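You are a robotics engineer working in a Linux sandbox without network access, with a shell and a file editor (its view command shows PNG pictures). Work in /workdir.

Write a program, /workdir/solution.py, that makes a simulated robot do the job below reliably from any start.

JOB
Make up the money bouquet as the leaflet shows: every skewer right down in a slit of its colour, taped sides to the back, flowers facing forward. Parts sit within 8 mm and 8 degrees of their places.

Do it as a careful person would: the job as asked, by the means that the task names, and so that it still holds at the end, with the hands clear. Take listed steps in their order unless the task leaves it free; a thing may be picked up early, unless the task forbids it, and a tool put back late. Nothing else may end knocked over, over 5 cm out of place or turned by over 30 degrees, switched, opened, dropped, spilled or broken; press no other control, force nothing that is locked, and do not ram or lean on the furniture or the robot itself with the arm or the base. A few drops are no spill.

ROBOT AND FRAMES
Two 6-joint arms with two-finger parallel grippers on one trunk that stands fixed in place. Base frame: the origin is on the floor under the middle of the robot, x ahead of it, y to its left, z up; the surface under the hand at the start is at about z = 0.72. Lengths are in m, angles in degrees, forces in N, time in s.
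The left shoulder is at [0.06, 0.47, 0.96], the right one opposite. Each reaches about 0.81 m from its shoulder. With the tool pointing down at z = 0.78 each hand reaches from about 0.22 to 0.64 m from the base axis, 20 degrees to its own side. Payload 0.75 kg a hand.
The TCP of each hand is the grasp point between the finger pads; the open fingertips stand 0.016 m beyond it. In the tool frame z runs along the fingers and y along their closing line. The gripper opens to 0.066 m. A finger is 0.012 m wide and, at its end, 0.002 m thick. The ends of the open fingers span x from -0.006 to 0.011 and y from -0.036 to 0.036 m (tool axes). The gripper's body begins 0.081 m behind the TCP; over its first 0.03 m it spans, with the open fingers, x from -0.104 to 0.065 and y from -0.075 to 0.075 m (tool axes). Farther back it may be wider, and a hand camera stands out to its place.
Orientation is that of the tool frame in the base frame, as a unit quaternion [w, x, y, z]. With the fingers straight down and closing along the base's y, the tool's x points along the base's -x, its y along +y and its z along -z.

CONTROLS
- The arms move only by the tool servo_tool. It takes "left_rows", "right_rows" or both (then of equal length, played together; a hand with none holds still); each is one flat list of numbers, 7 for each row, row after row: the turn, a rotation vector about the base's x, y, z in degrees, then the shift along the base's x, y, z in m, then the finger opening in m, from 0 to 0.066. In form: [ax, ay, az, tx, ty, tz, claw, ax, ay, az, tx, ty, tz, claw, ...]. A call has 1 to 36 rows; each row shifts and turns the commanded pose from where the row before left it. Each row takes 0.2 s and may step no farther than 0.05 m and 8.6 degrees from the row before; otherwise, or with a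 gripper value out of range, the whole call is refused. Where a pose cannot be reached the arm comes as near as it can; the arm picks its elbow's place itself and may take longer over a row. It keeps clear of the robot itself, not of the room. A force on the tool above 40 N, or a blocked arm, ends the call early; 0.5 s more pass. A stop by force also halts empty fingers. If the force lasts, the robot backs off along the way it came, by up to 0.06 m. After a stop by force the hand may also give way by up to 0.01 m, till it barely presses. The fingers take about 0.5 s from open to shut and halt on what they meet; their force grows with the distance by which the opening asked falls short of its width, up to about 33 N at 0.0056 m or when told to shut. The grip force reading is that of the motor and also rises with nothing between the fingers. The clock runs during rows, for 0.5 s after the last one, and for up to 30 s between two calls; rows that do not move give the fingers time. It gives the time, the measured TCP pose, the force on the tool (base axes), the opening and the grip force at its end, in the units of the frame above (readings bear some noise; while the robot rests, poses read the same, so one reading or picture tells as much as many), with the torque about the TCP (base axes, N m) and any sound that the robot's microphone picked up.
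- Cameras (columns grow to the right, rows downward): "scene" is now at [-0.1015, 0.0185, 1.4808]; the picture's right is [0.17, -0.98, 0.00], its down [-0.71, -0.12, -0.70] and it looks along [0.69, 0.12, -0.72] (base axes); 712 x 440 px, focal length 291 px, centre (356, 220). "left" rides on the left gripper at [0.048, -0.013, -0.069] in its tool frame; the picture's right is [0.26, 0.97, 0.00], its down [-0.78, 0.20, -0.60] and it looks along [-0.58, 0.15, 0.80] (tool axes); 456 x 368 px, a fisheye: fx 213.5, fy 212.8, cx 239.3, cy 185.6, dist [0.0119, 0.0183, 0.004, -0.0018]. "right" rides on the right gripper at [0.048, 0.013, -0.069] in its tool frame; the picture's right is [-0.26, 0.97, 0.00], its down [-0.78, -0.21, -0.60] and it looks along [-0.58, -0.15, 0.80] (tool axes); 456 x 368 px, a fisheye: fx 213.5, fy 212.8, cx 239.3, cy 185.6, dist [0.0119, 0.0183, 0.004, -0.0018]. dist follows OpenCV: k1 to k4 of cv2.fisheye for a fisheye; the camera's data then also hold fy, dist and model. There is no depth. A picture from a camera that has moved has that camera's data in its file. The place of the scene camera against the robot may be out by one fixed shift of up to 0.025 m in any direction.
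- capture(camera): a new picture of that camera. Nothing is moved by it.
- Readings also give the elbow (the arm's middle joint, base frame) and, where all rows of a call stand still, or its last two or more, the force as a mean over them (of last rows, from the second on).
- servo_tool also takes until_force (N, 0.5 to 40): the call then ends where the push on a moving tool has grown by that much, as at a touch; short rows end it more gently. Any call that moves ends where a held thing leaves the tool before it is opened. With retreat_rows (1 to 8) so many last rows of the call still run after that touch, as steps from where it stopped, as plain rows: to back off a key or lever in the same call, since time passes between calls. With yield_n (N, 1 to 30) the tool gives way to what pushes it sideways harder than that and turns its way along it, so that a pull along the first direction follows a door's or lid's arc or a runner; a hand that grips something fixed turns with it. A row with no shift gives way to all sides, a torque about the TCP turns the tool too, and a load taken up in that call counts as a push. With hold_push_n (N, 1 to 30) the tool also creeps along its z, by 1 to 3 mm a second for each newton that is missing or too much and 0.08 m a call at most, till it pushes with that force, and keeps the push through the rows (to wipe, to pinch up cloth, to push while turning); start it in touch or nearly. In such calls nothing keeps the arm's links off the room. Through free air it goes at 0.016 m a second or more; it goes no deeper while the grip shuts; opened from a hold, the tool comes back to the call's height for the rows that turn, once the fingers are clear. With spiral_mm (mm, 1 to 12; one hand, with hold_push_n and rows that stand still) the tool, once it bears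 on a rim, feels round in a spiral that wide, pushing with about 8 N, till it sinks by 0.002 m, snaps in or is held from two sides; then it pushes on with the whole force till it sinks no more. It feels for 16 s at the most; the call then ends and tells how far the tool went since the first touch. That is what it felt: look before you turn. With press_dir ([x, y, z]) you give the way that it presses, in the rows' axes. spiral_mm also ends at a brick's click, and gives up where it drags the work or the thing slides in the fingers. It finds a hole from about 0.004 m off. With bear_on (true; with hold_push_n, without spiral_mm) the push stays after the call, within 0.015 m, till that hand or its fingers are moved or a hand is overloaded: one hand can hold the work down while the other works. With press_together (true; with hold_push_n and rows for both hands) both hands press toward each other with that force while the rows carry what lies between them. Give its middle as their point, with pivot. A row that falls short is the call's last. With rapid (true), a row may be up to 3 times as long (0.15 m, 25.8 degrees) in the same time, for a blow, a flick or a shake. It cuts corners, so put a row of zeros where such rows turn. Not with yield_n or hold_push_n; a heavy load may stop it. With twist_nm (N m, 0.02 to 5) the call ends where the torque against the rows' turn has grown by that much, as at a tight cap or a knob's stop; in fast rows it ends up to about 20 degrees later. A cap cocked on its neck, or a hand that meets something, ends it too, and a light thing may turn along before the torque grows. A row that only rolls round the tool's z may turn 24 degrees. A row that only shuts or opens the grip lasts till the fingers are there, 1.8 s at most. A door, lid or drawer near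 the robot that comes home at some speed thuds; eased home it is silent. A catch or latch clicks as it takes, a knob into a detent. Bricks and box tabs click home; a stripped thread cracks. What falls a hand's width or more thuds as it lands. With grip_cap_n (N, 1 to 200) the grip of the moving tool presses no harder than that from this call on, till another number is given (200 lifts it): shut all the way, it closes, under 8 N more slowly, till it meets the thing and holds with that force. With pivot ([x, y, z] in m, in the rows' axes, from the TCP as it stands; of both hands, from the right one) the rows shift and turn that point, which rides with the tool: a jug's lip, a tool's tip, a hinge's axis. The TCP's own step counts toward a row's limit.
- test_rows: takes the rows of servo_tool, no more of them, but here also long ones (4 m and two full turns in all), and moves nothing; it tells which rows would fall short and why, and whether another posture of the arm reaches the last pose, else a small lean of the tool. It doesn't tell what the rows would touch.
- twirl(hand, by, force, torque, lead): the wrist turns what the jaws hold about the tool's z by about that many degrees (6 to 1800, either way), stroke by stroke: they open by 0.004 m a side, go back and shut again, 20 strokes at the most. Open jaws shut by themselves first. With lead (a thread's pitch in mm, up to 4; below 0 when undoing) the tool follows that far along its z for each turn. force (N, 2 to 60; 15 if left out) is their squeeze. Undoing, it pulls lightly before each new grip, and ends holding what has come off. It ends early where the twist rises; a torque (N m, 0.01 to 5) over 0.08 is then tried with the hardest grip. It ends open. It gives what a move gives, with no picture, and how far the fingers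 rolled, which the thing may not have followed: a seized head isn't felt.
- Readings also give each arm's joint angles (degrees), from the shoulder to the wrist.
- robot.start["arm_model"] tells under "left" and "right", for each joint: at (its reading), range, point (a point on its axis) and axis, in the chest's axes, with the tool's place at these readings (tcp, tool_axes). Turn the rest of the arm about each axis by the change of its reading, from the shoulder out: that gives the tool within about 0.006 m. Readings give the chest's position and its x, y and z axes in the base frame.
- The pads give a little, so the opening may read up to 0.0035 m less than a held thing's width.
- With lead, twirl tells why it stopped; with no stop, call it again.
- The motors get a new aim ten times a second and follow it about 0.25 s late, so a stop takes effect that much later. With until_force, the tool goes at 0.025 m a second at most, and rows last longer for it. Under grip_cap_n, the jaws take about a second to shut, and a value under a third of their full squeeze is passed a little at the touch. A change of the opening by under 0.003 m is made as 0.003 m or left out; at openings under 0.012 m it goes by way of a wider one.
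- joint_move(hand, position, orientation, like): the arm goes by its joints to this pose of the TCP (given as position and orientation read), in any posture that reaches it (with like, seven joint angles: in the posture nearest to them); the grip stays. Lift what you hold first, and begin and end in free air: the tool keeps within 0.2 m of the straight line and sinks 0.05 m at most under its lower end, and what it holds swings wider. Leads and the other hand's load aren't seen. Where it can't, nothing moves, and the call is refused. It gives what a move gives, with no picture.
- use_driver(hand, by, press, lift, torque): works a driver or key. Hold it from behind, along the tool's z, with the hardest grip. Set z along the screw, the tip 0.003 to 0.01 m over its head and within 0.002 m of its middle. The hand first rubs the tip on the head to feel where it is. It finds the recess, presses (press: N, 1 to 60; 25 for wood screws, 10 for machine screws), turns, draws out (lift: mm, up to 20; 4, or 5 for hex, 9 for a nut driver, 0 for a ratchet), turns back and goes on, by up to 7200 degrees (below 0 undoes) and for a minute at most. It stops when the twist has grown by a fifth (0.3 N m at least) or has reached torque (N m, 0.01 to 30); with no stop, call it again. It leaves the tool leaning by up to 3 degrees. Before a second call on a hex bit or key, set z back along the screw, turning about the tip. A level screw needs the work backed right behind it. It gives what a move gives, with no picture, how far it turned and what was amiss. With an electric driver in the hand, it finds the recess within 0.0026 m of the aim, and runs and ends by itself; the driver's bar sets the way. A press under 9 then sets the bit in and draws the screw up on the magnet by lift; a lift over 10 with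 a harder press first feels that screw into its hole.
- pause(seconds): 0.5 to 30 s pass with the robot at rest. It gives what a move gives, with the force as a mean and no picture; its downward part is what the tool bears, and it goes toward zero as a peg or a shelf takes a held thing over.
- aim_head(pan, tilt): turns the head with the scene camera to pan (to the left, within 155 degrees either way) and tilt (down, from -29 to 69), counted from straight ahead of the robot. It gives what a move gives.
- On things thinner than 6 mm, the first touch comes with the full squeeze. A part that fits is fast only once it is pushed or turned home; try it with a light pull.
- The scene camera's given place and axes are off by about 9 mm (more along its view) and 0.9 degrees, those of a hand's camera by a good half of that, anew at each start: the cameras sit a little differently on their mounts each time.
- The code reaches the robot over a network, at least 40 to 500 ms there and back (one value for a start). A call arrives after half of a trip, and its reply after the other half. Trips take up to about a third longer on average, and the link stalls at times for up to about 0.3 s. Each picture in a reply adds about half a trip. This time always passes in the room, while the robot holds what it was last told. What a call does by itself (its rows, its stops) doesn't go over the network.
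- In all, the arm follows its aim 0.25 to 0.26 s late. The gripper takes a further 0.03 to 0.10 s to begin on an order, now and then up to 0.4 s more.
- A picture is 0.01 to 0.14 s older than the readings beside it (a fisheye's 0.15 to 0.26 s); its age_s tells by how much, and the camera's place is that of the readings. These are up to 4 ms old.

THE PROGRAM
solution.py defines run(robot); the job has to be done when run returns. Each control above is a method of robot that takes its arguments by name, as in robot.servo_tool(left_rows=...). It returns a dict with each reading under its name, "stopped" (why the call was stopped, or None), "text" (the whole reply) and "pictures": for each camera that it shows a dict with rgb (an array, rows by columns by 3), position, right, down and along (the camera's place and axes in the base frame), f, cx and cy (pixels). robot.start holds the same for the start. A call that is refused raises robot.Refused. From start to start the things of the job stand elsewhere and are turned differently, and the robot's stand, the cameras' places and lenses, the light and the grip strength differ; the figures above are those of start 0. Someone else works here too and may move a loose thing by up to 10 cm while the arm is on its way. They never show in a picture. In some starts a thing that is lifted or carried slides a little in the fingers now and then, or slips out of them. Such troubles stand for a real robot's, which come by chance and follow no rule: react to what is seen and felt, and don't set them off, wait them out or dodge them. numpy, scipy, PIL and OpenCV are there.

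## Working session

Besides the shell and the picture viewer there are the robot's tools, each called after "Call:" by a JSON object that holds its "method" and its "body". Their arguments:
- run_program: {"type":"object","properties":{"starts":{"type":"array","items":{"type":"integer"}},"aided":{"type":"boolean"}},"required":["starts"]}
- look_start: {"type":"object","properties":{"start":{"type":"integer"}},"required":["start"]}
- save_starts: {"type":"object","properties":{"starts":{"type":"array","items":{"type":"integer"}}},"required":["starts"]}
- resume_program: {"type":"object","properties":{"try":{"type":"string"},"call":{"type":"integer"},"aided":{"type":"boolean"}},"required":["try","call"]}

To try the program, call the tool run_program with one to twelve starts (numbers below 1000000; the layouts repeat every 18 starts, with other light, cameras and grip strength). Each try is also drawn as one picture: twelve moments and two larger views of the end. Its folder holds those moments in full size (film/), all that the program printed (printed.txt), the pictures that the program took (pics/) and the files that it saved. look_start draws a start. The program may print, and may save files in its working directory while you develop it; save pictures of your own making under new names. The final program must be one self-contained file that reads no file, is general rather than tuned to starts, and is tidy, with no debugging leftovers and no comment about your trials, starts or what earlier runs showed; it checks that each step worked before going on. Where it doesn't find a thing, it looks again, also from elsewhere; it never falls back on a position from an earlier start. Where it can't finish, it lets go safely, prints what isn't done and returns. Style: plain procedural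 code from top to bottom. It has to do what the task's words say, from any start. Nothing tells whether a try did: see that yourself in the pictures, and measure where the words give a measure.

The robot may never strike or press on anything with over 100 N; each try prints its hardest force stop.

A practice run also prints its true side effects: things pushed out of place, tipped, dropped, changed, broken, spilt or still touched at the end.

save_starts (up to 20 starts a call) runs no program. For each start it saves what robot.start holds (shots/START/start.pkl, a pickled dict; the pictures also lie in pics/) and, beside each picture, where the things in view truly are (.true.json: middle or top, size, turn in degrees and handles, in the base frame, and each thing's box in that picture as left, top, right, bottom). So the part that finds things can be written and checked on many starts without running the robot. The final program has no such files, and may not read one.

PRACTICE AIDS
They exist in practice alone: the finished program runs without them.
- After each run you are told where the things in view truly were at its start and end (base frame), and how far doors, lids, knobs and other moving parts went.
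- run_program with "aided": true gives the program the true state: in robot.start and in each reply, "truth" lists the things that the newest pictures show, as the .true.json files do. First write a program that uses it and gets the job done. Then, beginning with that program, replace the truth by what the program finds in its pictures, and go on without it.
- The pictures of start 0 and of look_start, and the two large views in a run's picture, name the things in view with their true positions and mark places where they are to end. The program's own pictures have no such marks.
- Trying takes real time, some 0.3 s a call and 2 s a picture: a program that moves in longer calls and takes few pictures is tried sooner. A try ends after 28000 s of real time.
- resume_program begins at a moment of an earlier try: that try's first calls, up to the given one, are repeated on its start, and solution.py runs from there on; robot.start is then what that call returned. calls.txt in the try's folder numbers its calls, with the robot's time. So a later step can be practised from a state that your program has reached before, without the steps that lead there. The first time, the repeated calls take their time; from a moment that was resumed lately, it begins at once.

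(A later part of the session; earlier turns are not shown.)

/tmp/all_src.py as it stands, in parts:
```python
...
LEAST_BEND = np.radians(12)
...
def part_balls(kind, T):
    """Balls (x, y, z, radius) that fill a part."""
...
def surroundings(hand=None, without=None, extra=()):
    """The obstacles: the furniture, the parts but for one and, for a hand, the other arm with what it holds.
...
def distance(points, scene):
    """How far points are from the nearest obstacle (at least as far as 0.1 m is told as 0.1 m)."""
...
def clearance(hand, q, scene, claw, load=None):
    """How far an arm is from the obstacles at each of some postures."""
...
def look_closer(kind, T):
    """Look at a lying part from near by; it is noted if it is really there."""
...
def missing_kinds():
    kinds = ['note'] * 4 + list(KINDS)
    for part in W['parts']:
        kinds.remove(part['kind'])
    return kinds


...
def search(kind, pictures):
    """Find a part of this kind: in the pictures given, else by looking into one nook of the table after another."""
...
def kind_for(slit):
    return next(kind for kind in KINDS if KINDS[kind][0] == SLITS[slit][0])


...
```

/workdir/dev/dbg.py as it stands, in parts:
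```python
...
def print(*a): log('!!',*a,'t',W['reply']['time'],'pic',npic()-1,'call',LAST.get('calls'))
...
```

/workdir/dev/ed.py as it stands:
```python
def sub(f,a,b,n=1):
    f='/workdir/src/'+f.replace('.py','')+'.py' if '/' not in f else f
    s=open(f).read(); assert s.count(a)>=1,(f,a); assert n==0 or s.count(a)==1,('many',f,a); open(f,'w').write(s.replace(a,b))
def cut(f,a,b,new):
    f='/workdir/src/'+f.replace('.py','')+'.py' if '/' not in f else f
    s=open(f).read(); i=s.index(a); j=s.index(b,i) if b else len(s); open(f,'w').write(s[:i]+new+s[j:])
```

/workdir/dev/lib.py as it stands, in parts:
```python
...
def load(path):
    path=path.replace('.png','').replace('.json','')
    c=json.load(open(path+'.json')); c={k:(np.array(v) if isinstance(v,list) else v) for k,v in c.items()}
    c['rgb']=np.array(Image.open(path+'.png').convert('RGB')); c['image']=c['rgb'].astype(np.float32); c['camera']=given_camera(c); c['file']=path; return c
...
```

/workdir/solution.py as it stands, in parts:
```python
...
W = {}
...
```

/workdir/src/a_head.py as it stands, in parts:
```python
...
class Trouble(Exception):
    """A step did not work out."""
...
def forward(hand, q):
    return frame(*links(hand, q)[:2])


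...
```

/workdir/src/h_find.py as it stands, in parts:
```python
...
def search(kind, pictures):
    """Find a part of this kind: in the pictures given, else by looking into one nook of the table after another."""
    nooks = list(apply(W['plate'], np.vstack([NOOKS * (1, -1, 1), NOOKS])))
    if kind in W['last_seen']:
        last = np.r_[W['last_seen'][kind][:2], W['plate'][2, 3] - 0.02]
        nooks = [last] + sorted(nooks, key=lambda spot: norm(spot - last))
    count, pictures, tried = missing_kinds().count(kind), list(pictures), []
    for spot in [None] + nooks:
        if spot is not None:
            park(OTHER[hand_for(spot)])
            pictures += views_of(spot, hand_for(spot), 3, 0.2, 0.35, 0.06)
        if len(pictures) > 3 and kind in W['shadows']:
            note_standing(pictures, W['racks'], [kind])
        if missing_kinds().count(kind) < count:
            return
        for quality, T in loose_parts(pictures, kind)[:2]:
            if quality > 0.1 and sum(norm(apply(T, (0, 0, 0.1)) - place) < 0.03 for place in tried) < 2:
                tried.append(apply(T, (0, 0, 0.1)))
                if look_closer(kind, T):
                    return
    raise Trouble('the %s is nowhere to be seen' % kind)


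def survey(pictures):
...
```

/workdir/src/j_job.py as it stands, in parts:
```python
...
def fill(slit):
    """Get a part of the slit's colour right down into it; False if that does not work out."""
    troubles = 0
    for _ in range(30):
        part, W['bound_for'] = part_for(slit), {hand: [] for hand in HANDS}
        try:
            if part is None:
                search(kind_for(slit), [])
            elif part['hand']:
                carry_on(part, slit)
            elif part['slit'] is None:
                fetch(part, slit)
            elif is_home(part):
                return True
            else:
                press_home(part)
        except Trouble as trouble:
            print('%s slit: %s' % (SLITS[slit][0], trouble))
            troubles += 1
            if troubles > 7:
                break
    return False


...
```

```bash
cd /workdir; cat > /tmp/e.py <<'E'
exec(open('/workdir/dev/ed.py').read())
sub('h_find',"last = np.r_[W['last_seen'][kind][:2], W['plate'][2, 3] - 0.02]","last = np.r_[W['last_seen'].pop(kind)[:2], W['plate'][2, 3] - 0.02]")
sub('h_find','''"""Find a part of this kind: in the pictures given, else by looking into one nook of the table after another."""''',
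 '''"""Find a part of this kind: in the pictures given, else by looking into one nook after another; False if it is not seen."""''')
sub('h_find',"""        if missing_kinds().count(kind) < count:
            return
""","""        if missing_kinds().count(kind) < count:
            return True
""")
sub('h_find',"""                if look_closer(kind, T):
                    return
    raise Trouble('the %s is nowhere to be seen' % kind)
""","""                if look_closer(kind, T):
                    return True
    print('the %s is nowhere to be seen' % kind)
    return False
""")
sub('j_job',"""            if part is None:
                search(kind_for(slit), [])
""","""            if part is None or kind_for(slit) in W['last_seen']:
                if not search(kind_for(slit), []) and part is None:
                    break
""")
E
python3 /tmp/e.py; grep -B2 -A3 "REFUSED" runs/03[678]_*/log.txt | cut -c6-220 | head -70
```

```text
036_start30/log.txt-  slide to 18: -16 -5 6 19 aside [ 0.5 -0.4]
036_start30/log.txt- PUT r front(s57,p35,u) call 881
036_start30/log.txt:REFUSED joint_move it found no way there; nothing moved
036_start30/log.txt-  jm r False 0.0s [  5.    7.4 -18.1 -33.   23.7  39.8] err [ -5.   -7.4  18.1  33.  -23.7 -39.8] None
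036_start30/log.txt-  step_aside r call 882
036_start30/log.txt-  jm l True 1.2s [ -6.9   9.2  -5.6  -2.3 -24.2   2.9] err [ 0.4 -0.5  0.2 -2.8  0.6  2.8] None

036_start31/log.txt-  slide to 18: -17 -4 8 18 aside [0.4 0.2]
036_start31/log.txt- PASS l face(s226,a60,u) > front(s74,p20,u) call 212
036_start31/log.txt:REFUSED joint_move it found no way there; nothing moved
036_start31/log.txt-  jm l False 0.0s [ -5.2  12.  -13.  -23.7 -23.8 -41.4] err [  5.2 -12.   13.   23.7  23.8  41.4] None
036_start31/log.txt-  step_aside l call 213
036_start31/log.txt:REFUSED joint_move it found no way there; nothing moved
036_start31/log.txt-  jm l False 0.0s [ -0.1  13.9  -6.3 -30.6 -24.4 -42.6] err [  0.1 -13.9   6.3  30.6  24.4  42.6] None
036_start31/log.txt-  step_aside l call 215
036_start31/log.txt:REFUSED joint_move it found no way there; nothing moved
036_start31/log.txt-  jm l False 0.0s [  3.6  12.7  -5.6 -17.8 -23.9 -41.4] err [ -3.6 -12.7   5.6  17.8  23.9  41.4] None
036_start31/log.txt-  step_aside l call 217
036_start31/log.txt-!! pink slit: no free way for the left arm t 603.4 pic 42 call 218

036_start32/log.txt-  grip r 0.005 30.2
036_start32/log.txt- PUT r front(s49,p35,u) call 538
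036_start32/log.txt:REFUSED joint_move it found no way there; nothing moved
036_start32/log.txt-  jm r False 0.0s [ -7.5 -14.   27.7  45.8 -24.1 -27.9] err [  7.5  14.  -27.7 -45.8  24.1  27.9] None
036_start32/log.txt-  step_aside r call 539
036_start32/log.txt-  examine l True pic 81-82 rot [ 1.4 -0.4] tip [-0.1 -0.1  2.5] sd 0.5 0.9 33 true-est [3.8 3.2 0.7] tilt 31/33 yaw -97

036_start32/log.txt-  slide to 18: -25 -22 -18 -10 2 13 16 17 aside [-0.7 -0.5]
036_start32/log.txt- PUT r front(s49,p45,u) call 1016
036_start32/log.txt:REFUSED joint_move it found no way there; nothing moved
036_start32/log.txt-  jm r False 0.0s [ 17.7   9.  -14.5 -30.5  24.5  40.2] err [-17.7  -9.   14.5  30.5 -24.5 -40.2] None
036_start32/log.txt-  step_aside r call 1017
036_start32/log.txt:REFUSED joint_move it found no way there; nothing moved
036_start32/log.txt-  jm r False 0.0s [ 11.9   8.  -10.8 -24.1  24.4  39.6] err [-11.9  -8.   10.8  24.1 -24.4 -39.6] None
036_start32/log.txt-  step_aside r call 1019
036_start32/log.txt-  examine l True pic 138-140 rot [1.3 2.5] tip [  4.9  -2.9 -11.3] sd 0.5 1.8 233 true-est [ 2.2  4.2 -1.5] tilt 14/14 yaw -92

036_start32/log.txt-  grip r 0.005 29.9
036_start32/log.txt- PASS r edge(s38,p-180,u) > face(s100,a120,f) call 1087
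036_start32/log.txt:REFUSED joint_move it found no way there; nothing moved
036_start32/log.txt-  jm r False 0.0s [ 10.    1.4  -4.7  11.  -24.5  28.4] err [-10.   -1.4   4.7 -11.   24.5 -28.4] None
036_start32/log.txt-  step_aside r call 1088
036_start32/log.txt-  examine l True pic 147-148 rot [1.2 7.6] tip [-3.3  1.6  0.4] sd 0.6 0.5 33 true-est [ 3.1  3.  -3.9] tilt 37/32 yaw 157

036_start32/log.txt-!! red slit: the hand met something t 2218.4 pic 148 call 1110
036_start32/log.txt- PASS r edge(s38,p173,u) > face(s100,a120,f) call 1110
036_start32/log.txt:REFUSED joint_move it found no way there; nothing moved
036_start32/log.txt-  jm r False 0.0s [  1.9   1.6  -7.2 -43.9  24.1  45.5] err [ -1.9  -1.6   7.2  43.9 -24.1 -45.5] None
036_start32/log.txt-  step_aside r call 1112
036_start32/log.txt-  jm r True 1.3s [  0.    2.5   1.8 -25.1  11.7  47.1] err [  0.1  -0.6  -0.3  18.1  -0.1 -18.3] None

036_start33/log.txt-  grip r 0.0048 32.7
036_start33/log.txt- PUT r front(s58,p30,u) call 761
036_start33/log.txt:REFUSED joint_move it found no way there; nothing moved
036_start33/log.txt-  jm r False 0.0s [  0.9  -6.8  15.8  17.3 -24.4 -44.5] err [ -0.9   6.8 -15.8 -17.3  24.4  44.5] None
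036_start33/log.txt-  step_aside r call 762
036_start33/log.txt-  examine l True pic 105-106 rot [ 0.7 -1.2] tip [ 2.4  0.1 -0.8] sd 0.5 0.9 23 true-est [1.1 1.6 0.4] tilt 22/23 yaw -90

036_start33/log.txt-  slide to 18: -18 -9 -1 8 15 15 aside [-3.1 -1.6]
036_start33/log.txt- PUT r front(s57,p35,u) call 892
036_start33/log.txt:REFUSED joint_move it found no way there; nothing moved
036_start33/log.txt-  jm r False 0.0s [ 11.1   2.8 -10.8 -25.1  23.2  32. ] err [-11.1  -2.8  10.8  25.1 -23.2 -32. ] None
036_start33/log.txt-  step_aside r call 893
036_start33/log.txt-  examine l True pic 125-126 rot [ 1.4 -3.2] tip [3.  0.1 2.7] sd 0.5 0.9 23 true-est [ 1.6  1.7 -2.4] tilt 21/20 yaw -92

036_start33/log.txt-  grip r 0.0048 33.0
036_start33/log.txt- PASS r edge(s48,p-140,f) > face(s100,a120,f) call 954
036_start33/log.txt:REFUSED joint_move it found no way there; nothing moved
036_start33/log.txt-  jm r False 0.0s [ 10.7  -3.2  -3.1 -33.2 -24.   38.1] err [-10.7   3.2   3.1  33.2  24.  -38.1] None
036_start33/log.txt-  step_aside r call 955
```

```bash
cd /workdir; grep -c REFUSED runs/036_*/log.txt | cut -d: -f2 | tr '\n' ' '; head -c 600 runs/036_start32/calls.txt; grep -c joint_move runs/036_start32/calls.txt; cat > dev/d12.py <<'E'
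exec(open('/workdir/dev/lib.py').read())
for run in sorted(glob.glob('/workdir/runs/036_start3[0-5]')):
    REC,w=pickle.load(open(run+'/rec.pkl','rb')); W.update(w); W['unexplored']=[]; W['shadows']={}
    for i,m in enumerate(REC):
        if m[0]!='move' or abs(abs(m[3][4]-m[7][4])-LEAST_BEND)>1e-4: continue
        hand=m[1]; nxt=next((x for x in REC[i+1:] if x[0]=='move' and x[1]==hand),None); e=next((x[4] for x in REC[i+1:] if x[0]=='pic'),None)
        if not nxt or not e or not e['parts']: continue
        part=next((p for p in e['parts'] if p['hand']==hand),None)
        if not part: continue
        ok=(nxt[2][4]-m[7][4])*(m[3][4]-m[7][4])<0
        W['parts']=[p for p in e['parts'] if not p['hand']]; sc=surroundings(); q=m[5]+m[7]; T=forward(hand,q)@part['hold']; b=part_balls(part['kind'],T)
        print('ok ' if ok else 'REF',hand[0],part['kind'][:6].ljust(6),np.degrees(q).round(),'tcp',(forward(hand,q)[:3,3]*1000).round(),'hand %.0f load %.0f'%(clearance(hand,q,sc,0.01)[0]*1000,(distance(b[:,:3],sc)-b[:,3]).min()*1000),np.degrees(nxt[2]-q).round() if ok else '')
E
python3 dev/d12.py | sort | cut -c1-170
```

```text
1 3 5 3 3 5 2 8 1 0 3 0 1 1.4 s joint_move
2 3.0 s servo_tool
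3 4.4 s servo_tool
4 5.2 s joint_move
5 6.5 s servo_tool
6 8.0 s servo_tool
7 9.3 s aim_head
8 10.3 s servo_tool
9 10.3 s capture
10 13.3 s servo_tool
11 20.4 s servo_tool
12 21.2 s servo_tool
13 21.4 s capture
14 30.0 s servo_tool
15 33.6 s servo_tool
16 34.4 s servo_tool
17 34.4 s capture
18 39.2 s servo_tool
19 45.5 s servo_tool
20 46.8 s joint_move
21 52.1 s servo_tool
22 52.9 s servo_tool
23 53.0 s capture
24 60.2 s servo_tool
25 61.6 s joint_move
26 67.2 s servo_tool
27 68.0 s servo_tool
28 68.0 s capture
29 71.9 s servo_tool
30 77.8 s servo_tool
31 64
REF l cracke [  54.   21.  116.  106.   13. -115.] tcp [323.  28. 868.] hand 50 load 77 
REF l note   [ 36. -20. 121. -59.  12. 114.] tcp [ 435.  245. 1140.] hand 50 load 46 
REF l note   [ 47.  13.  91. -51.  14. -14.] tcp [ 497.   57. 1089.] hand 50 load 75 
REF l note   [ 48. -23. 126. -24.  12. 116.] tcp [ 351.  175. 1111.] hand 50 load 96 
REF l note   [ 57.   4.  94. -79.  13.  10.] tcp [ 405.   17. 1178.] hand 50 load 96 
REF l note   [ 58. -23. 136. -52.  12. 126.] tcp [ 290.  162. 1041.] hand 50 load 96 
REF l note   [ 63.  11.  94. -48.  13.  42.] tcp [ 358.  -35. 1080.] hand 50 load 43 
REF l orange [ 52.  20. 122.  55.  13. -74.] tcp [306.  97. 817.] hand 42 load 44 
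REF l orange [ 59.  35.  99.  71.  13. -70.] tcp [313. -37. 817.] hand 50 load 76 
REF l orange [ 65.  46.  83. 117.  13. -77.] tcp [ 296. -144.  833.] hand 50 load 78 
REF r greeti [ 17.  -5. 155.  29. -14. -15.] tcp [ 371. -398.  860.] hand 50 load 50 
REF r greeti [ 30.  -5. 149.  16. -11.  10.] tcp [ 375. -302.  887.] hand 46 load 35 
REF r greeti [ 38.  -3. 145.  10. -14. -14.] tcp [ 370. -242.  902.] hand 44 load 32 
REF r greeti [ 41.   6. 142.  -1. -14.  20.] tcp [ 356. -207.  863.] hand 43 load 44 
REF r greeti [ 62.  17. 120.  33. -10.  21.] tcp [314. -30. 889.] hand 50 load 43 
REF r note   [ 55.  21. 101.  17.  10.  19.] tcp [374.   3. 927.] hand 50 load 68 
REF r red da [ 48.  10. 137.  79.  10.  58.] tcp [ 288. -172.  824.] hand 47 load 63 
REF r red da [ 50.  12. 125.   9.  11. -80.] tcp [ 332. -137.  850.] hand 29 load 41 
REF r red da [ 64.  25. 116. -13. -14.  -7.] tcp [282.  11. 857.] hand 48 load 90 
REF r sweet  [62. 27. 94. 38. 10. 84.] tcp [319.  74. 921.] hand 50 load 47 
ok  l cracke [ 39.  23. 127.  20. -11. -81.] tcp [420. 196. 803.] hand 43 load 4 [ -1.  -4.  -2.  32.  23. -14.]
ok  l cracke [ 51.  19. 103. 146.  13. -69.] tcp [ 411.  -10. 1001.] hand 50 load 43 [  2.  -1.   1. -13. -23.  17.]
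ok  l cracke [ 65.  11. 133.  83. -10. -45.] tcp [268. 110. 848.] hand 36 load 45 [-13.  -0.  -4.   5.  24. -34.]
ok  l cracke [ 72.  37.  94.   8. -11.  21.] tcp [ 260. -125.  867.] hand 32 load 61 [  0.   0.  -6. -32.  23.  50.]
ok  l greeti [ 48.   4. 108.  62. -12. -17.] tcp [ 455.   89. 1093.] hand 50 load 69 [ -4.   0.  -5. -17.  23.  -2.]
ok  l note   [  1.  16.  99. -88. -14.  65.] tcp [ 646.  409. 1017.] hand -0 load -4 [ -3.  -4.   0.  35.  24. -41.]
ok  l note   [  27.    1.  133. -111.  -12.  103.] tcp [409. 249. 906.] hand 47 load 42 [13. 10. -4.  1. 23.  8.]
ok  l note   [ 20.  23. 102. -64. -10.   4.] tcp [603. 236. 947.] hand 9 load -4 [ -3.   1.  -7.  35.  24. -24.]
ok  l note   [ 22.  22.  95. -92. -13.  28.] tcp [605. 199. 986.] hand 16 load -4 [ -0.  -1.  -5.  52.  24. -44.]
ok  l note   [ 26.  14.  98. 102. -11. -69.] tcp [ 604.  242. 1048.] hand 50 load 9 [-11.   6.  -6. -15.  24. -14.]
ok  l note   [ 45.   1. 138.  43. -12. -12.] tcp [374. 197. 904.] hand 50 load 65 [ -4.  -5.  -0. -14.  23.  11.]
ok  l note   [ 45.  14. 109.  41.  13. -15.] tcp [411.  76. 937.] hand 50 load 60 [  0.  -8.  15. -28. -24.  20.]
ok  l note   [ 47.  16.  76. -93.  14.  -5.] tcp [ 528.   40. 1216.] hand 50 load 93 [ -5.   6.  -5. -15. -24.  -3.]
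ok  l note   [ 52.  -1. 132. -96. -14.  51.] tcp [283. 103. 938.] hand 50 load 96 [13.  4. -6. 24. 23. 16.]
ok  l note   [ 52.  21. 126.  -2.  10.  68.] tcp [311. 156. 780.] hand 39 load 17 [ -4.   1.   3.  26. -24. -26.]
ok  l note   [ 53.  13. 127.   8. -11.  33.] tcp [349.  95. 885.] hand 50 load 51 [  1.   4. -17. -27.  23.  39.]
ok  l note   [ 53. -17. 122. -81.  12. 116.] tcp [ 361.  139. 1127.] hand 50 load 96 [ -4.  15. -12. -13. -24. -25.]
ok  l note   [ 54.  -9. 153. -70.  14.  69.] tcp [268. 259. 860.] hand 50 load 75 [  1.   9.  -2.  47. -24. -22.]
ok  l note   [ 55.  26. 104.   8.  12.  35.] tcp [366.  28. 854.] hand 27 load 31 [ -2.  -3.   5.  12. -23. -17.]
ok  l note   [ 56.  21. 113.  -5. -10.  41.] tcp [364.  17. 900.] hand 50 load 96 [ -3.  -0. -11. -13.  24.  11.]
ok  l note   [ 57.  17. 127.  17. -14.  23.] tcp [331.  78. 862.] hand 50 load 61 [ -2.   1. -24. -70.  24.  91.]
ok  l note   [ 57.  18. 110.  11.  12.  35.] tcp [335.  36. 887.] hand 50 load 35 [  2.  -7.  10.  25. -23. -29.]
ok  l note   [ 58.  22. 109.  35. -11.   5.] tcp [379.   4. 920.] hand 50 load 88 [ -4.   9. -25. -24.  24.  17.]
ok  l note   [ 60.  20. 116.   7. -14.  34.] tcp [330.   7. 896.] hand 50 load 86 [ -2.   4. -18. -19.  24.  33.]
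ok  l note   [ 62.  28. 108.  52. -14. -58.] tcp [355.  -4. 858.] hand 45 load -4 [ -3.   0. -13. -12.  24.  41.]
ok  l note   [ 63.   4. 141. -39.  13.  66.] tcp [239. 183. 832.] hand 35 load 36 [ -2.   0.   3.  50. -23. -42.]
ok  l note   [ 63. -13. 152. -60.  11.  33.] tcp [225. 215. 879.] hand 50 load 48 [ -0.  13.  -5.  36. -24. -12.]
ok  l note   [ 64.  22. 110.  21.  11.  60.] tcp [273.   1. 860.] hand 50 load 68 [ -0.  -1.  16.  19. -24. -28.]
ok  l note   [ 64. -13. 132.  29. -12.  41.] tcp [ 269.   81. 1057.] hand 50 load 96 [ -7.  -1.  -4. -27.  24.   6.]
ok  l note   [ 65.  34.  88.  27.  13. -80.] tcp [302. -97. 881.] hand 50 load 54 [ -1.  -5.   7.  18. -24.  19.]
ok  l note   [ 66.   8.  99. -89.  13.   4.] tcp [ 337.  -35. 1096.] hand 50 load 67 [ -9.  -2.   1. -23. -23.  -9.]
ok  l note   [ 67.  36.  74. 102. -10.  59.] tcp [ 367. -148.  987.] hand 50 load 14 [ -7.  -2.  -8. -32.  23.  19.]
ok  l note   [ 69.  32.  99.  15. -12.  29.] tcp [290. -93. 883.] hand 50 load 96 [ -2.   1. -11. -23.  24.  27.]
ok  l note   [ 70.  25. 100.  15. -14.  24.] tcp [ 282. -102.  965.] hand 50 load 96 [  4.   4. -14. -20.  24.  10.]
ok  l orange [  43.   16.  120.    6.  -10. -108.] tcp [434. 125. 901.] hand 39 load 85 [ -2.   0.  -3.  35.  24. -11.]
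ok  l orange [  62.   20.  103.   58.   13. -120.] tcp [290. -43. 928.] hand 50 load 90 [  1.   6.   4. -13. -23.  44.]
ok  l orange [  65.  -11.  128.   73.  -13. -144.] tcp [ 286.   79. 1059.] hand 50 load 90 [ -0.   3.   0. -49.  24.  17.]
ok  l orange [ 49.  -6. 127.  62.  14. -44.] tcp [319. 112. 993.] hand 50 load 90 [  4.  14.  -1. -23. -23.  19.]
ok  l orange [ 62.  30.  99. -11.  13. -61.] tcp [331. -21. 847.] hand 36 load 33 [ -1.   0.   8.  -1. -24.  17.]
ok  l orange [ 67.  26. 109. 116.  12.   3.] tcp [243. -50. 869.] hand 41 load 54 [  9.  -0.  -1. -31. -24.  -7.]
ok  l orange [ 71.  43.  78. 118. -11. -27.] tcp [ 312. -147.  871.] hand 50 load 63 [ -5.  -0.   5.  13.  24. -36.]
ok  l orange [ 72.  21. 116. 107. -12.  14.] tcp [252.  16. 846.] hand 28 load 34 [-6.  0.  2. 14. 24.  3.]
ok  l red da [ 26.  10. 130. -40. -14. -31.] tcp [457. 239. 891.] hand 35 load -1 [  2.  -4. -17.  11.  23. -15.]
ok  l red da [ 38.  20. 108. -37. -13.  44.] tcp [495.  98. 946.] hand 40 load 0 [  2.   0. -13.  19.  24.  -8.]
ok  l red da [ 49.  29.  77. -30. -10. -72.] tcp [ 498.  -55. 1093.] hand 50 load 72 [  1.  -0.  -8.  11.  24. -17.]
ok  l red da [ 55.  10. 108.  -0.  13. -71.] tcp [361.  37. 975.] hand 50 load 69 [ -0.  -9.  22.  -1. -24.  48.]
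ok  l red da [ 60.  17. 126.  45. -10. -18.] tcp [312.  79. 848.] hand 50 load 48 [-8.  2. -6.  8. 23. 14.]
ok  l sweet  [ 51.  13. 130. -30. -12.  22.] tcp [329. 107. 867.] hand 50 load 43 [ 10.   9. -23. -13.  24.  14.]
ok  l sweet  [ 51.  21. 114.   0.  12.  18.] tcp [361.  93. 835.] hand 50 load -8 [  1.   1.  12. -12. -24.  -6.]
ok  l sweet  [ 54.  23. 124. -66. -11. 143.] tcp [303.  81. 804.] hand 50 load 43 [ 10.  -4.  -7.  -6.  24. -27.]
ok  l sweet  [ 57.  16. 127.  13. -12. -48.] tcp [322.  83. 855.] hand 50 load 51 [ -8.  -8.  -2.  21.  24. -17.]
ok  l sweet  [ 71.  33.  99.  35. -14.  11.] tcp [279. -93. 870.] hand 45 load 73 [  1.   4. -14. -31.  24.  17.]
ok  l wafers [  58.   28.  102.   84.   12. -108.] tcp [323. -37. 871.] hand 50 load 87 [ -0.  -6.   5. -67. -24.  56.]
ok  l wafers [ 48.  17. 109.  -6.  13.  25.] tcp [411.  86. 904.] hand 50 load -8 [  0.  -3.  12. -15. -23. -15.]
ok  l wafers [ 56.   3. 127.  -6. -14. -46.] tcp [328.  67. 972.] hand 50 load 91 [ -5.   9.  -8.  32.  24. -26.]
ok  l wafers [ 58.  18. 118.   7. -10. -53.] tcp [341.  34. 890.] hand 50 load 91 [ -5.   3. -10.  18.  23. -36.]
ok  l wafers [ 66.  44.  87. -74. -11.  66.] tcp [ 282. -126.  820.] hand 30 load 28 [  4.  -1.   1. -23.  24.  35.]
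ok  l wafers [ 70.  23.  85.  41. -12. -63.] tcp [ 306. -136. 1086.] hand 50 load 91 [ -2.   2.   0. -27.  24.  10.]
ok  r cracke [ -23.   28.  115.   -0.  -14. -102.] tcp [ 548. -678.  835.] hand 50 load 69 [ 3.  0. -5. 11. 24. -4.]
ok  r cracke [ -5.  43.  80. -37. -12. -72.] tcp [ 740. -501.  895.] hand 50 load 91 [  1.  -2.   1.  25.  23. -11.]
ok  r cracke [-43.  30. 118. -34. -14.  33.] tcp [ 444. -788.  792.] hand 50 load 40 [ 3. -1. -9. 20. 24. -0.]
ok  r greeti [ -1.   6. 136. -53. -10.  41.] tcp [ 472. -447.  870.] hand 50 load 96 [ 0.  3. -9. 33. 24.  5.]
ok  r greeti [ 37.  12. 137. -19.  10. -59.] tcp [ 341. -271.  795.] hand 44 load 22 [ -7.  -3.   9.  10. -24.  23.]
ok  r greeti [ 45.  15. 122.  51. -12. -21.] tcp [ 436. -147.  892.] hand 44 load 34 [  6.   4. -10. -24.  24.  27.]
ok  r greeti [ 50.  -5. 140.   7. -10.  53.] tcp [ 327. -162.  936.] hand 41 load 48 [  7.   8. -11. -26.  24.  20.]
ok  r greeti [ 59.  -4. 138. -22. -14.  63.] tcp [265. -95. 958.] hand 50 load 96 [  5.  10. -10. -23.  24.  24.]
ok  r greeti [ 61.   9. 125. -34. -15.  80.] tcp [276. -29. 934.] hand 50 load 86 [  4.   6.  -8. -14.  24.  10.]
ok  r greeti [ 72.  24.  98.  26. -10.  -3.] tcp [265. 110. 975.] hand 50 load 96 [  1.   5.  -9. -26.  24.  27.]
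ok  r note   [  70.   26.  100. -109.  -10.   27.] tcp [224.  88. 900.] hand 50 load 15 [ 3.  3. -4. 20. 24. 22.]
ok  r note   [ 19.   8. 150.  79. -10.  26.] tcp [ 347. -406.  789.] hand 49 load 22 [-12.   2.  -7.   1.  24.  -1.]
ok  r note   [ 43.  30.  89. -22. -13. -69.] tcp [529. -14. 990.] hand 40 load 3 [  3.  -1.   3.  37.  24. -19.]
ok  r note   [ 46.  24.  92. -28. -10. -70.] tcp [ 491.   -2. 1023.] hand 50 load 47 [ 4. -1.  5. 33. 23. -9.]
ok  r note   [ 48.  13.  88. -55.  14. -72.] tcp [ 494.  -47. 1114.] hand 50 load 96 [  9.  16.  -8. -10. -24. -28.]
ok  r note   [ 50.  12. 102.  48.  10.  21.] tcp [ 401.  -19. 1012.] hand 50 load 68 [ -3.   0.  18.   7. -23. -22.]
ok  r note   [ 62.  54.  58.  85.  14. -50.] tcp [361. 202. 900.] hand 50 load 32 [  3.  -3.   3. -43. -24.  51.]
ok  r note   [ 63.  47.  54. -68. -10. -66.] tcp [ 373.  213. 1041.] hand 50 load 20 [-6. -3.  3. 63. 24. 40.]
ok  r note   [ 64.  24. 118.  15. -12.  11.] tcp [297. -16. 845.] hand 46 load 70 [  6.   0.  -9. -24.  24.  21.]
ok  r note   [ 64.  29.  87. -51. -14. -22.] tcp [ 315.  135. 1007.] hand 50 load 96 [ 5. -0. -7. 17. 24. 25.]
ok  r note   [ 64.  34. 101.  -4. -14.   9.] tcp [322.  73. 866.] hand 50 load 54 [  2.  -1.  -4. -12.  24.  12.]
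ok  r note   [ 69.  35.  94. -29.  14.  42.] tcp [287.  64. 826.] hand 43 load 35 [ -4.  -8.  11.  50. -23. -39.]
ok  r note   [ 74.  31. 104.  18. -14.  17.] tcp [240.  91. 875.] hand 37 load 47 [ -0.  -1.  -1. -28.  24.  17.]
ok  r note   [61. 30. 93. 23.  9. 15.] tcp [343.  64. 894.] hand 50 load 65 [-12. -14.  26.  53. -24. -22.]
ok  r note   [62. 31. 95. 25. 12.  4.] tcp [324.  53. 869.] hand 50 load 96 [ -9.   1.  -2.  60. -23. -40.]
ok  r orange [ 16.  -2. 137.  -3.  11. -30.] tcp [ 417. -370.  880.] hand 50 load 32 [ -5.   0.   3. -65. -24.  36.]
ok  r orange [ 48.  11.  91. -77. -14. -56.] tcp [ 424.   11. 1151.] hand 50 load 90 [  2.  -4.   2.  38.  24. -46.]
ok  r orange [ 59.   1. 114. 108. -14. -16.] tcp [ 355.  -58. 1036.] hand 50 load 83 [ -8.  -4.  14.  11.  24. -18.]
ok  r orange [ 60.  20. 122.  -6. -10.  45.] tcp [299. -44. 850.] hand 50 load 42 [ -1.  -1. -11.  -4.  23. -19.]
ok  r orange [ 64.  -1. 133. -63.  13.  68.] tcp [ 279. -122.  917.] hand 50 load 57 [-11.   1.  -1.  -3. -23. -13.]
ok  r orange [ 65.   7. 110.  85. -12.   7.] tcp [ 326.    2. 1031.] hand 50 load 90 [ -9.   2. -13. -18.  24.  -5.]
ok  r orange [ 66.  18. 103.  11. -10.  66.] tcp [ 303.   69. 1000.] hand 50 load 79 [ 1. -7. -1. -9. 24. -9.]
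ok  r owl    [ -7.   3. 153. -37. -10.  -5.] tcp [ 367. -487.  818.] hand 42 load -3 [ 4. -3. -6. 11. 24. 25.]
ok  r owl    [ 11.   3. 130. -51. -15.  58.] tcp [ 503. -346.  946.] hand 50 load 42 [ 5.  2. -9.  6. 24. 17.]
ok  r owl    [ 59.  20.  97.  73. -12.  14.] tcp [ 402.   29. 1008.] hand 50 load 31 [ -7.   0.  -3. -22.  24.  33.]
ok  r owl    [ 64.  19. 100.  62. -11.  58.] tcp [352.  52. 994.] hand 50 load 32 [ -8.  -1.  -0. -21.  24.  24.]
ok  r owl    [-14.  11. 141. -50. -14.  13.] tcp [ 434. -527.  824.] hand 35 load 1 [10. -6. -9. 15. 24. 39.]
ok  r red da [ 52.  17. 127.  43.  10. 101.] tcp [ 296. -128.  813.] hand 39 load 51 [ 12.   1.  -1. -19. -24.  17.]
ok  r red da [ 54.   9. 122.  23.  10. -50.] tcp [318. -93. 892.] hand 50 load 64 [  5.   7.  -0.  -5. -23.   8.]
ok  r red da [ 65.  18. 110. -46. -14. -63.] tcp [267.  51. 951.] hand 50 load 90 [  0.   4.   3. -46.  23.  90.]
ok  r sweet  [ 35.   1. 148.  41. -10. 111.] tcp [ 357. -294.  849.] hand 36 load -1 [ -8.  -2.  -6.   7.  24. -13.]
ok  r sweet  [ 57.  19.  92. 104.  10.  27.] tcp [ 371.   71. 1053.] hand 50 load 74 [  6.  -3.   8.  21. -23. -22.]
ok  r sweet  [ 62.   6. 112. -11.  14. -46.] tcp [306. -28. 982.] hand 50 load 72 [  2.   0.   9.  31. -24.  12.]
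ok  r sweet  [55. 24. 72. 61.  9. 46.] tcp [ 423.   92. 1147.] hand 50 load 91 [  5.  -4.  24.   7. -23. -27.]
ok  r wafers [  36.  -11.  127.   61.   13. -102.] tcp [ 388. -179. 1028.] hand 50 load 35 [ 24.  13.  -4.  -3. -23.  52.]
ok  r wafers [ -9.  49.  67. -55. -14. -38.] tcp [ 780. -545.  927.] hand 50 load 91 [  4.  -7.   4.  21.  23. -17.]
ok  r wafers [ 17.  -0. 108.  14.  14. -41.] tcp [ 548. -304. 1069.] hand 50 load -3 [ 13.  -8.  13. -28. -24.  33.]
ok  r wafers [ 67.  29.  87.  40. -10.  67.] tcp [ 340.  123. 1000.] hand 50 load 87 [ -1.  -3.   8. -44.  24.  18.]
ok  r wafers [ 69.  32.  86.  64. -15.  48.] tcp [342. 124. 976.] hand 50 load 91 [ -1.  -0.   2. -50.  25.  26.]
```

```bash
cd /workdir && ls && wc -l src/*.py && mkdir -p bak/039 && cp -r src bak/039/ && cat dev/mk.sh && cat dev/y1.py && cat dev/y5.py
```

```text
__pycache__
bak
dev
keep
pics
runs
shots
solution.py
src
start0
truths.txt
   212 src/a_head.py
   201 src/b_move.py
   161 src/c_plate.py
   286 src/d_room.py
   260 src/e_route.py
   153 src/f_look.py
   302 src/g_stick.py
   372 src/h_find.py
   286 src/i_handle.py
   121 src/j_job.py
  2354 total
#!/bin/bash
cd /workdir; cat src/*.py dev/dbg.py "$@" > solution.py; python3 -m py_compile solution.py
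LIMIT=4500
def experiment(robot):
    real_run(robot)
    picture('scene')
LIMIT=3600
DROP={}
_play=play
def play(hand,commands,claw=None,rest=1,**o):
    part=held(hand)
    if part and not part['sunk'] and 'rows' in DROP and len(commands)>2:
        if DROP['rows']<len(commands):
            n=max(DROP.pop('rows'),1); _play(hand,commands[:n],claw,0,**o)
            T=inverse(W['plate'])@pose_of(part); log('DROP',part['kind'],gname(part['grasp']),'tip',T[:3,3]*1000,'top',apply(T,(0,0,KINDS[part['kind']][1]))*1000)
            _play(hand,[],0.04,6); lose(part)
        DROP['rows']-=len(commands)
    return _play(hand,commands,claw,rest,**o)
class Next(Exception): pass
_search=search
GONE=[]
def data_search(kind,pictures):
    last=np.r_[W['last_seen'][kind][:2],W['plate'][2,3]-0.03]; hand=hand_for(last); park(OTHER[hand]); park(hand); picture('scene'); tr=list(LAST['truth'] or [])
    pics=views_of(last,hand,5,0.22,0.35,0.07); log('FAR',[p['index'] for p in pics])
    for r in REC[::-1]:
        if r[0]=='pic':
            if r[1]=='scene': break
            tr+=r[4]['truth'] or []
    known=[apply(pose_of(p),middle(p['kind'])) for p in W['parts'] if p['kind']==kind]+GONE
    tr=[t for t in tr if kind_of(t)==kind and all(norm(t['centre']+frame_off()-k)>0.015 for k in known)]
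    if not tr: log('LANDED nowhere'); raise Next()
    t=tr[0]; c=t['centre']+frame_off(); GONE.append(c); log('LANDED',kind,(c-W['plate'][:3,3])*1000,t['tilt'],t['yaw'])
    if c[2]>0.7:
        W['shadows'][len(GONE)]=[box(frame(p=c),(-0.04,-0.04,-0.02),(0.04,0.04,0.01))]
        hand=hand_for(c); park(OTHER[hand]); pics=views_of(c+UP*0.03,hand,4,0.17,0.28,0.05); log('NEAR',[p['index'] for p in pics])
    raise Next()
def experiment(robot):
    global search
    wake(robot); W['grasps'] = {kind: stick_grasps(kind) + face_grasps(kind) for kind in KINDS}
    prepare(); search=data_search; rng=np.random.default_rng(int(W['plate'][0,3]*1e7))
    for slit in range(10):
        DROP.clear()
        if rng.random()<0.6: DROP['rows']=int(rng.uniform(3,65))
        try: fill(slit)
        except Next: pass
    free_hands()
```

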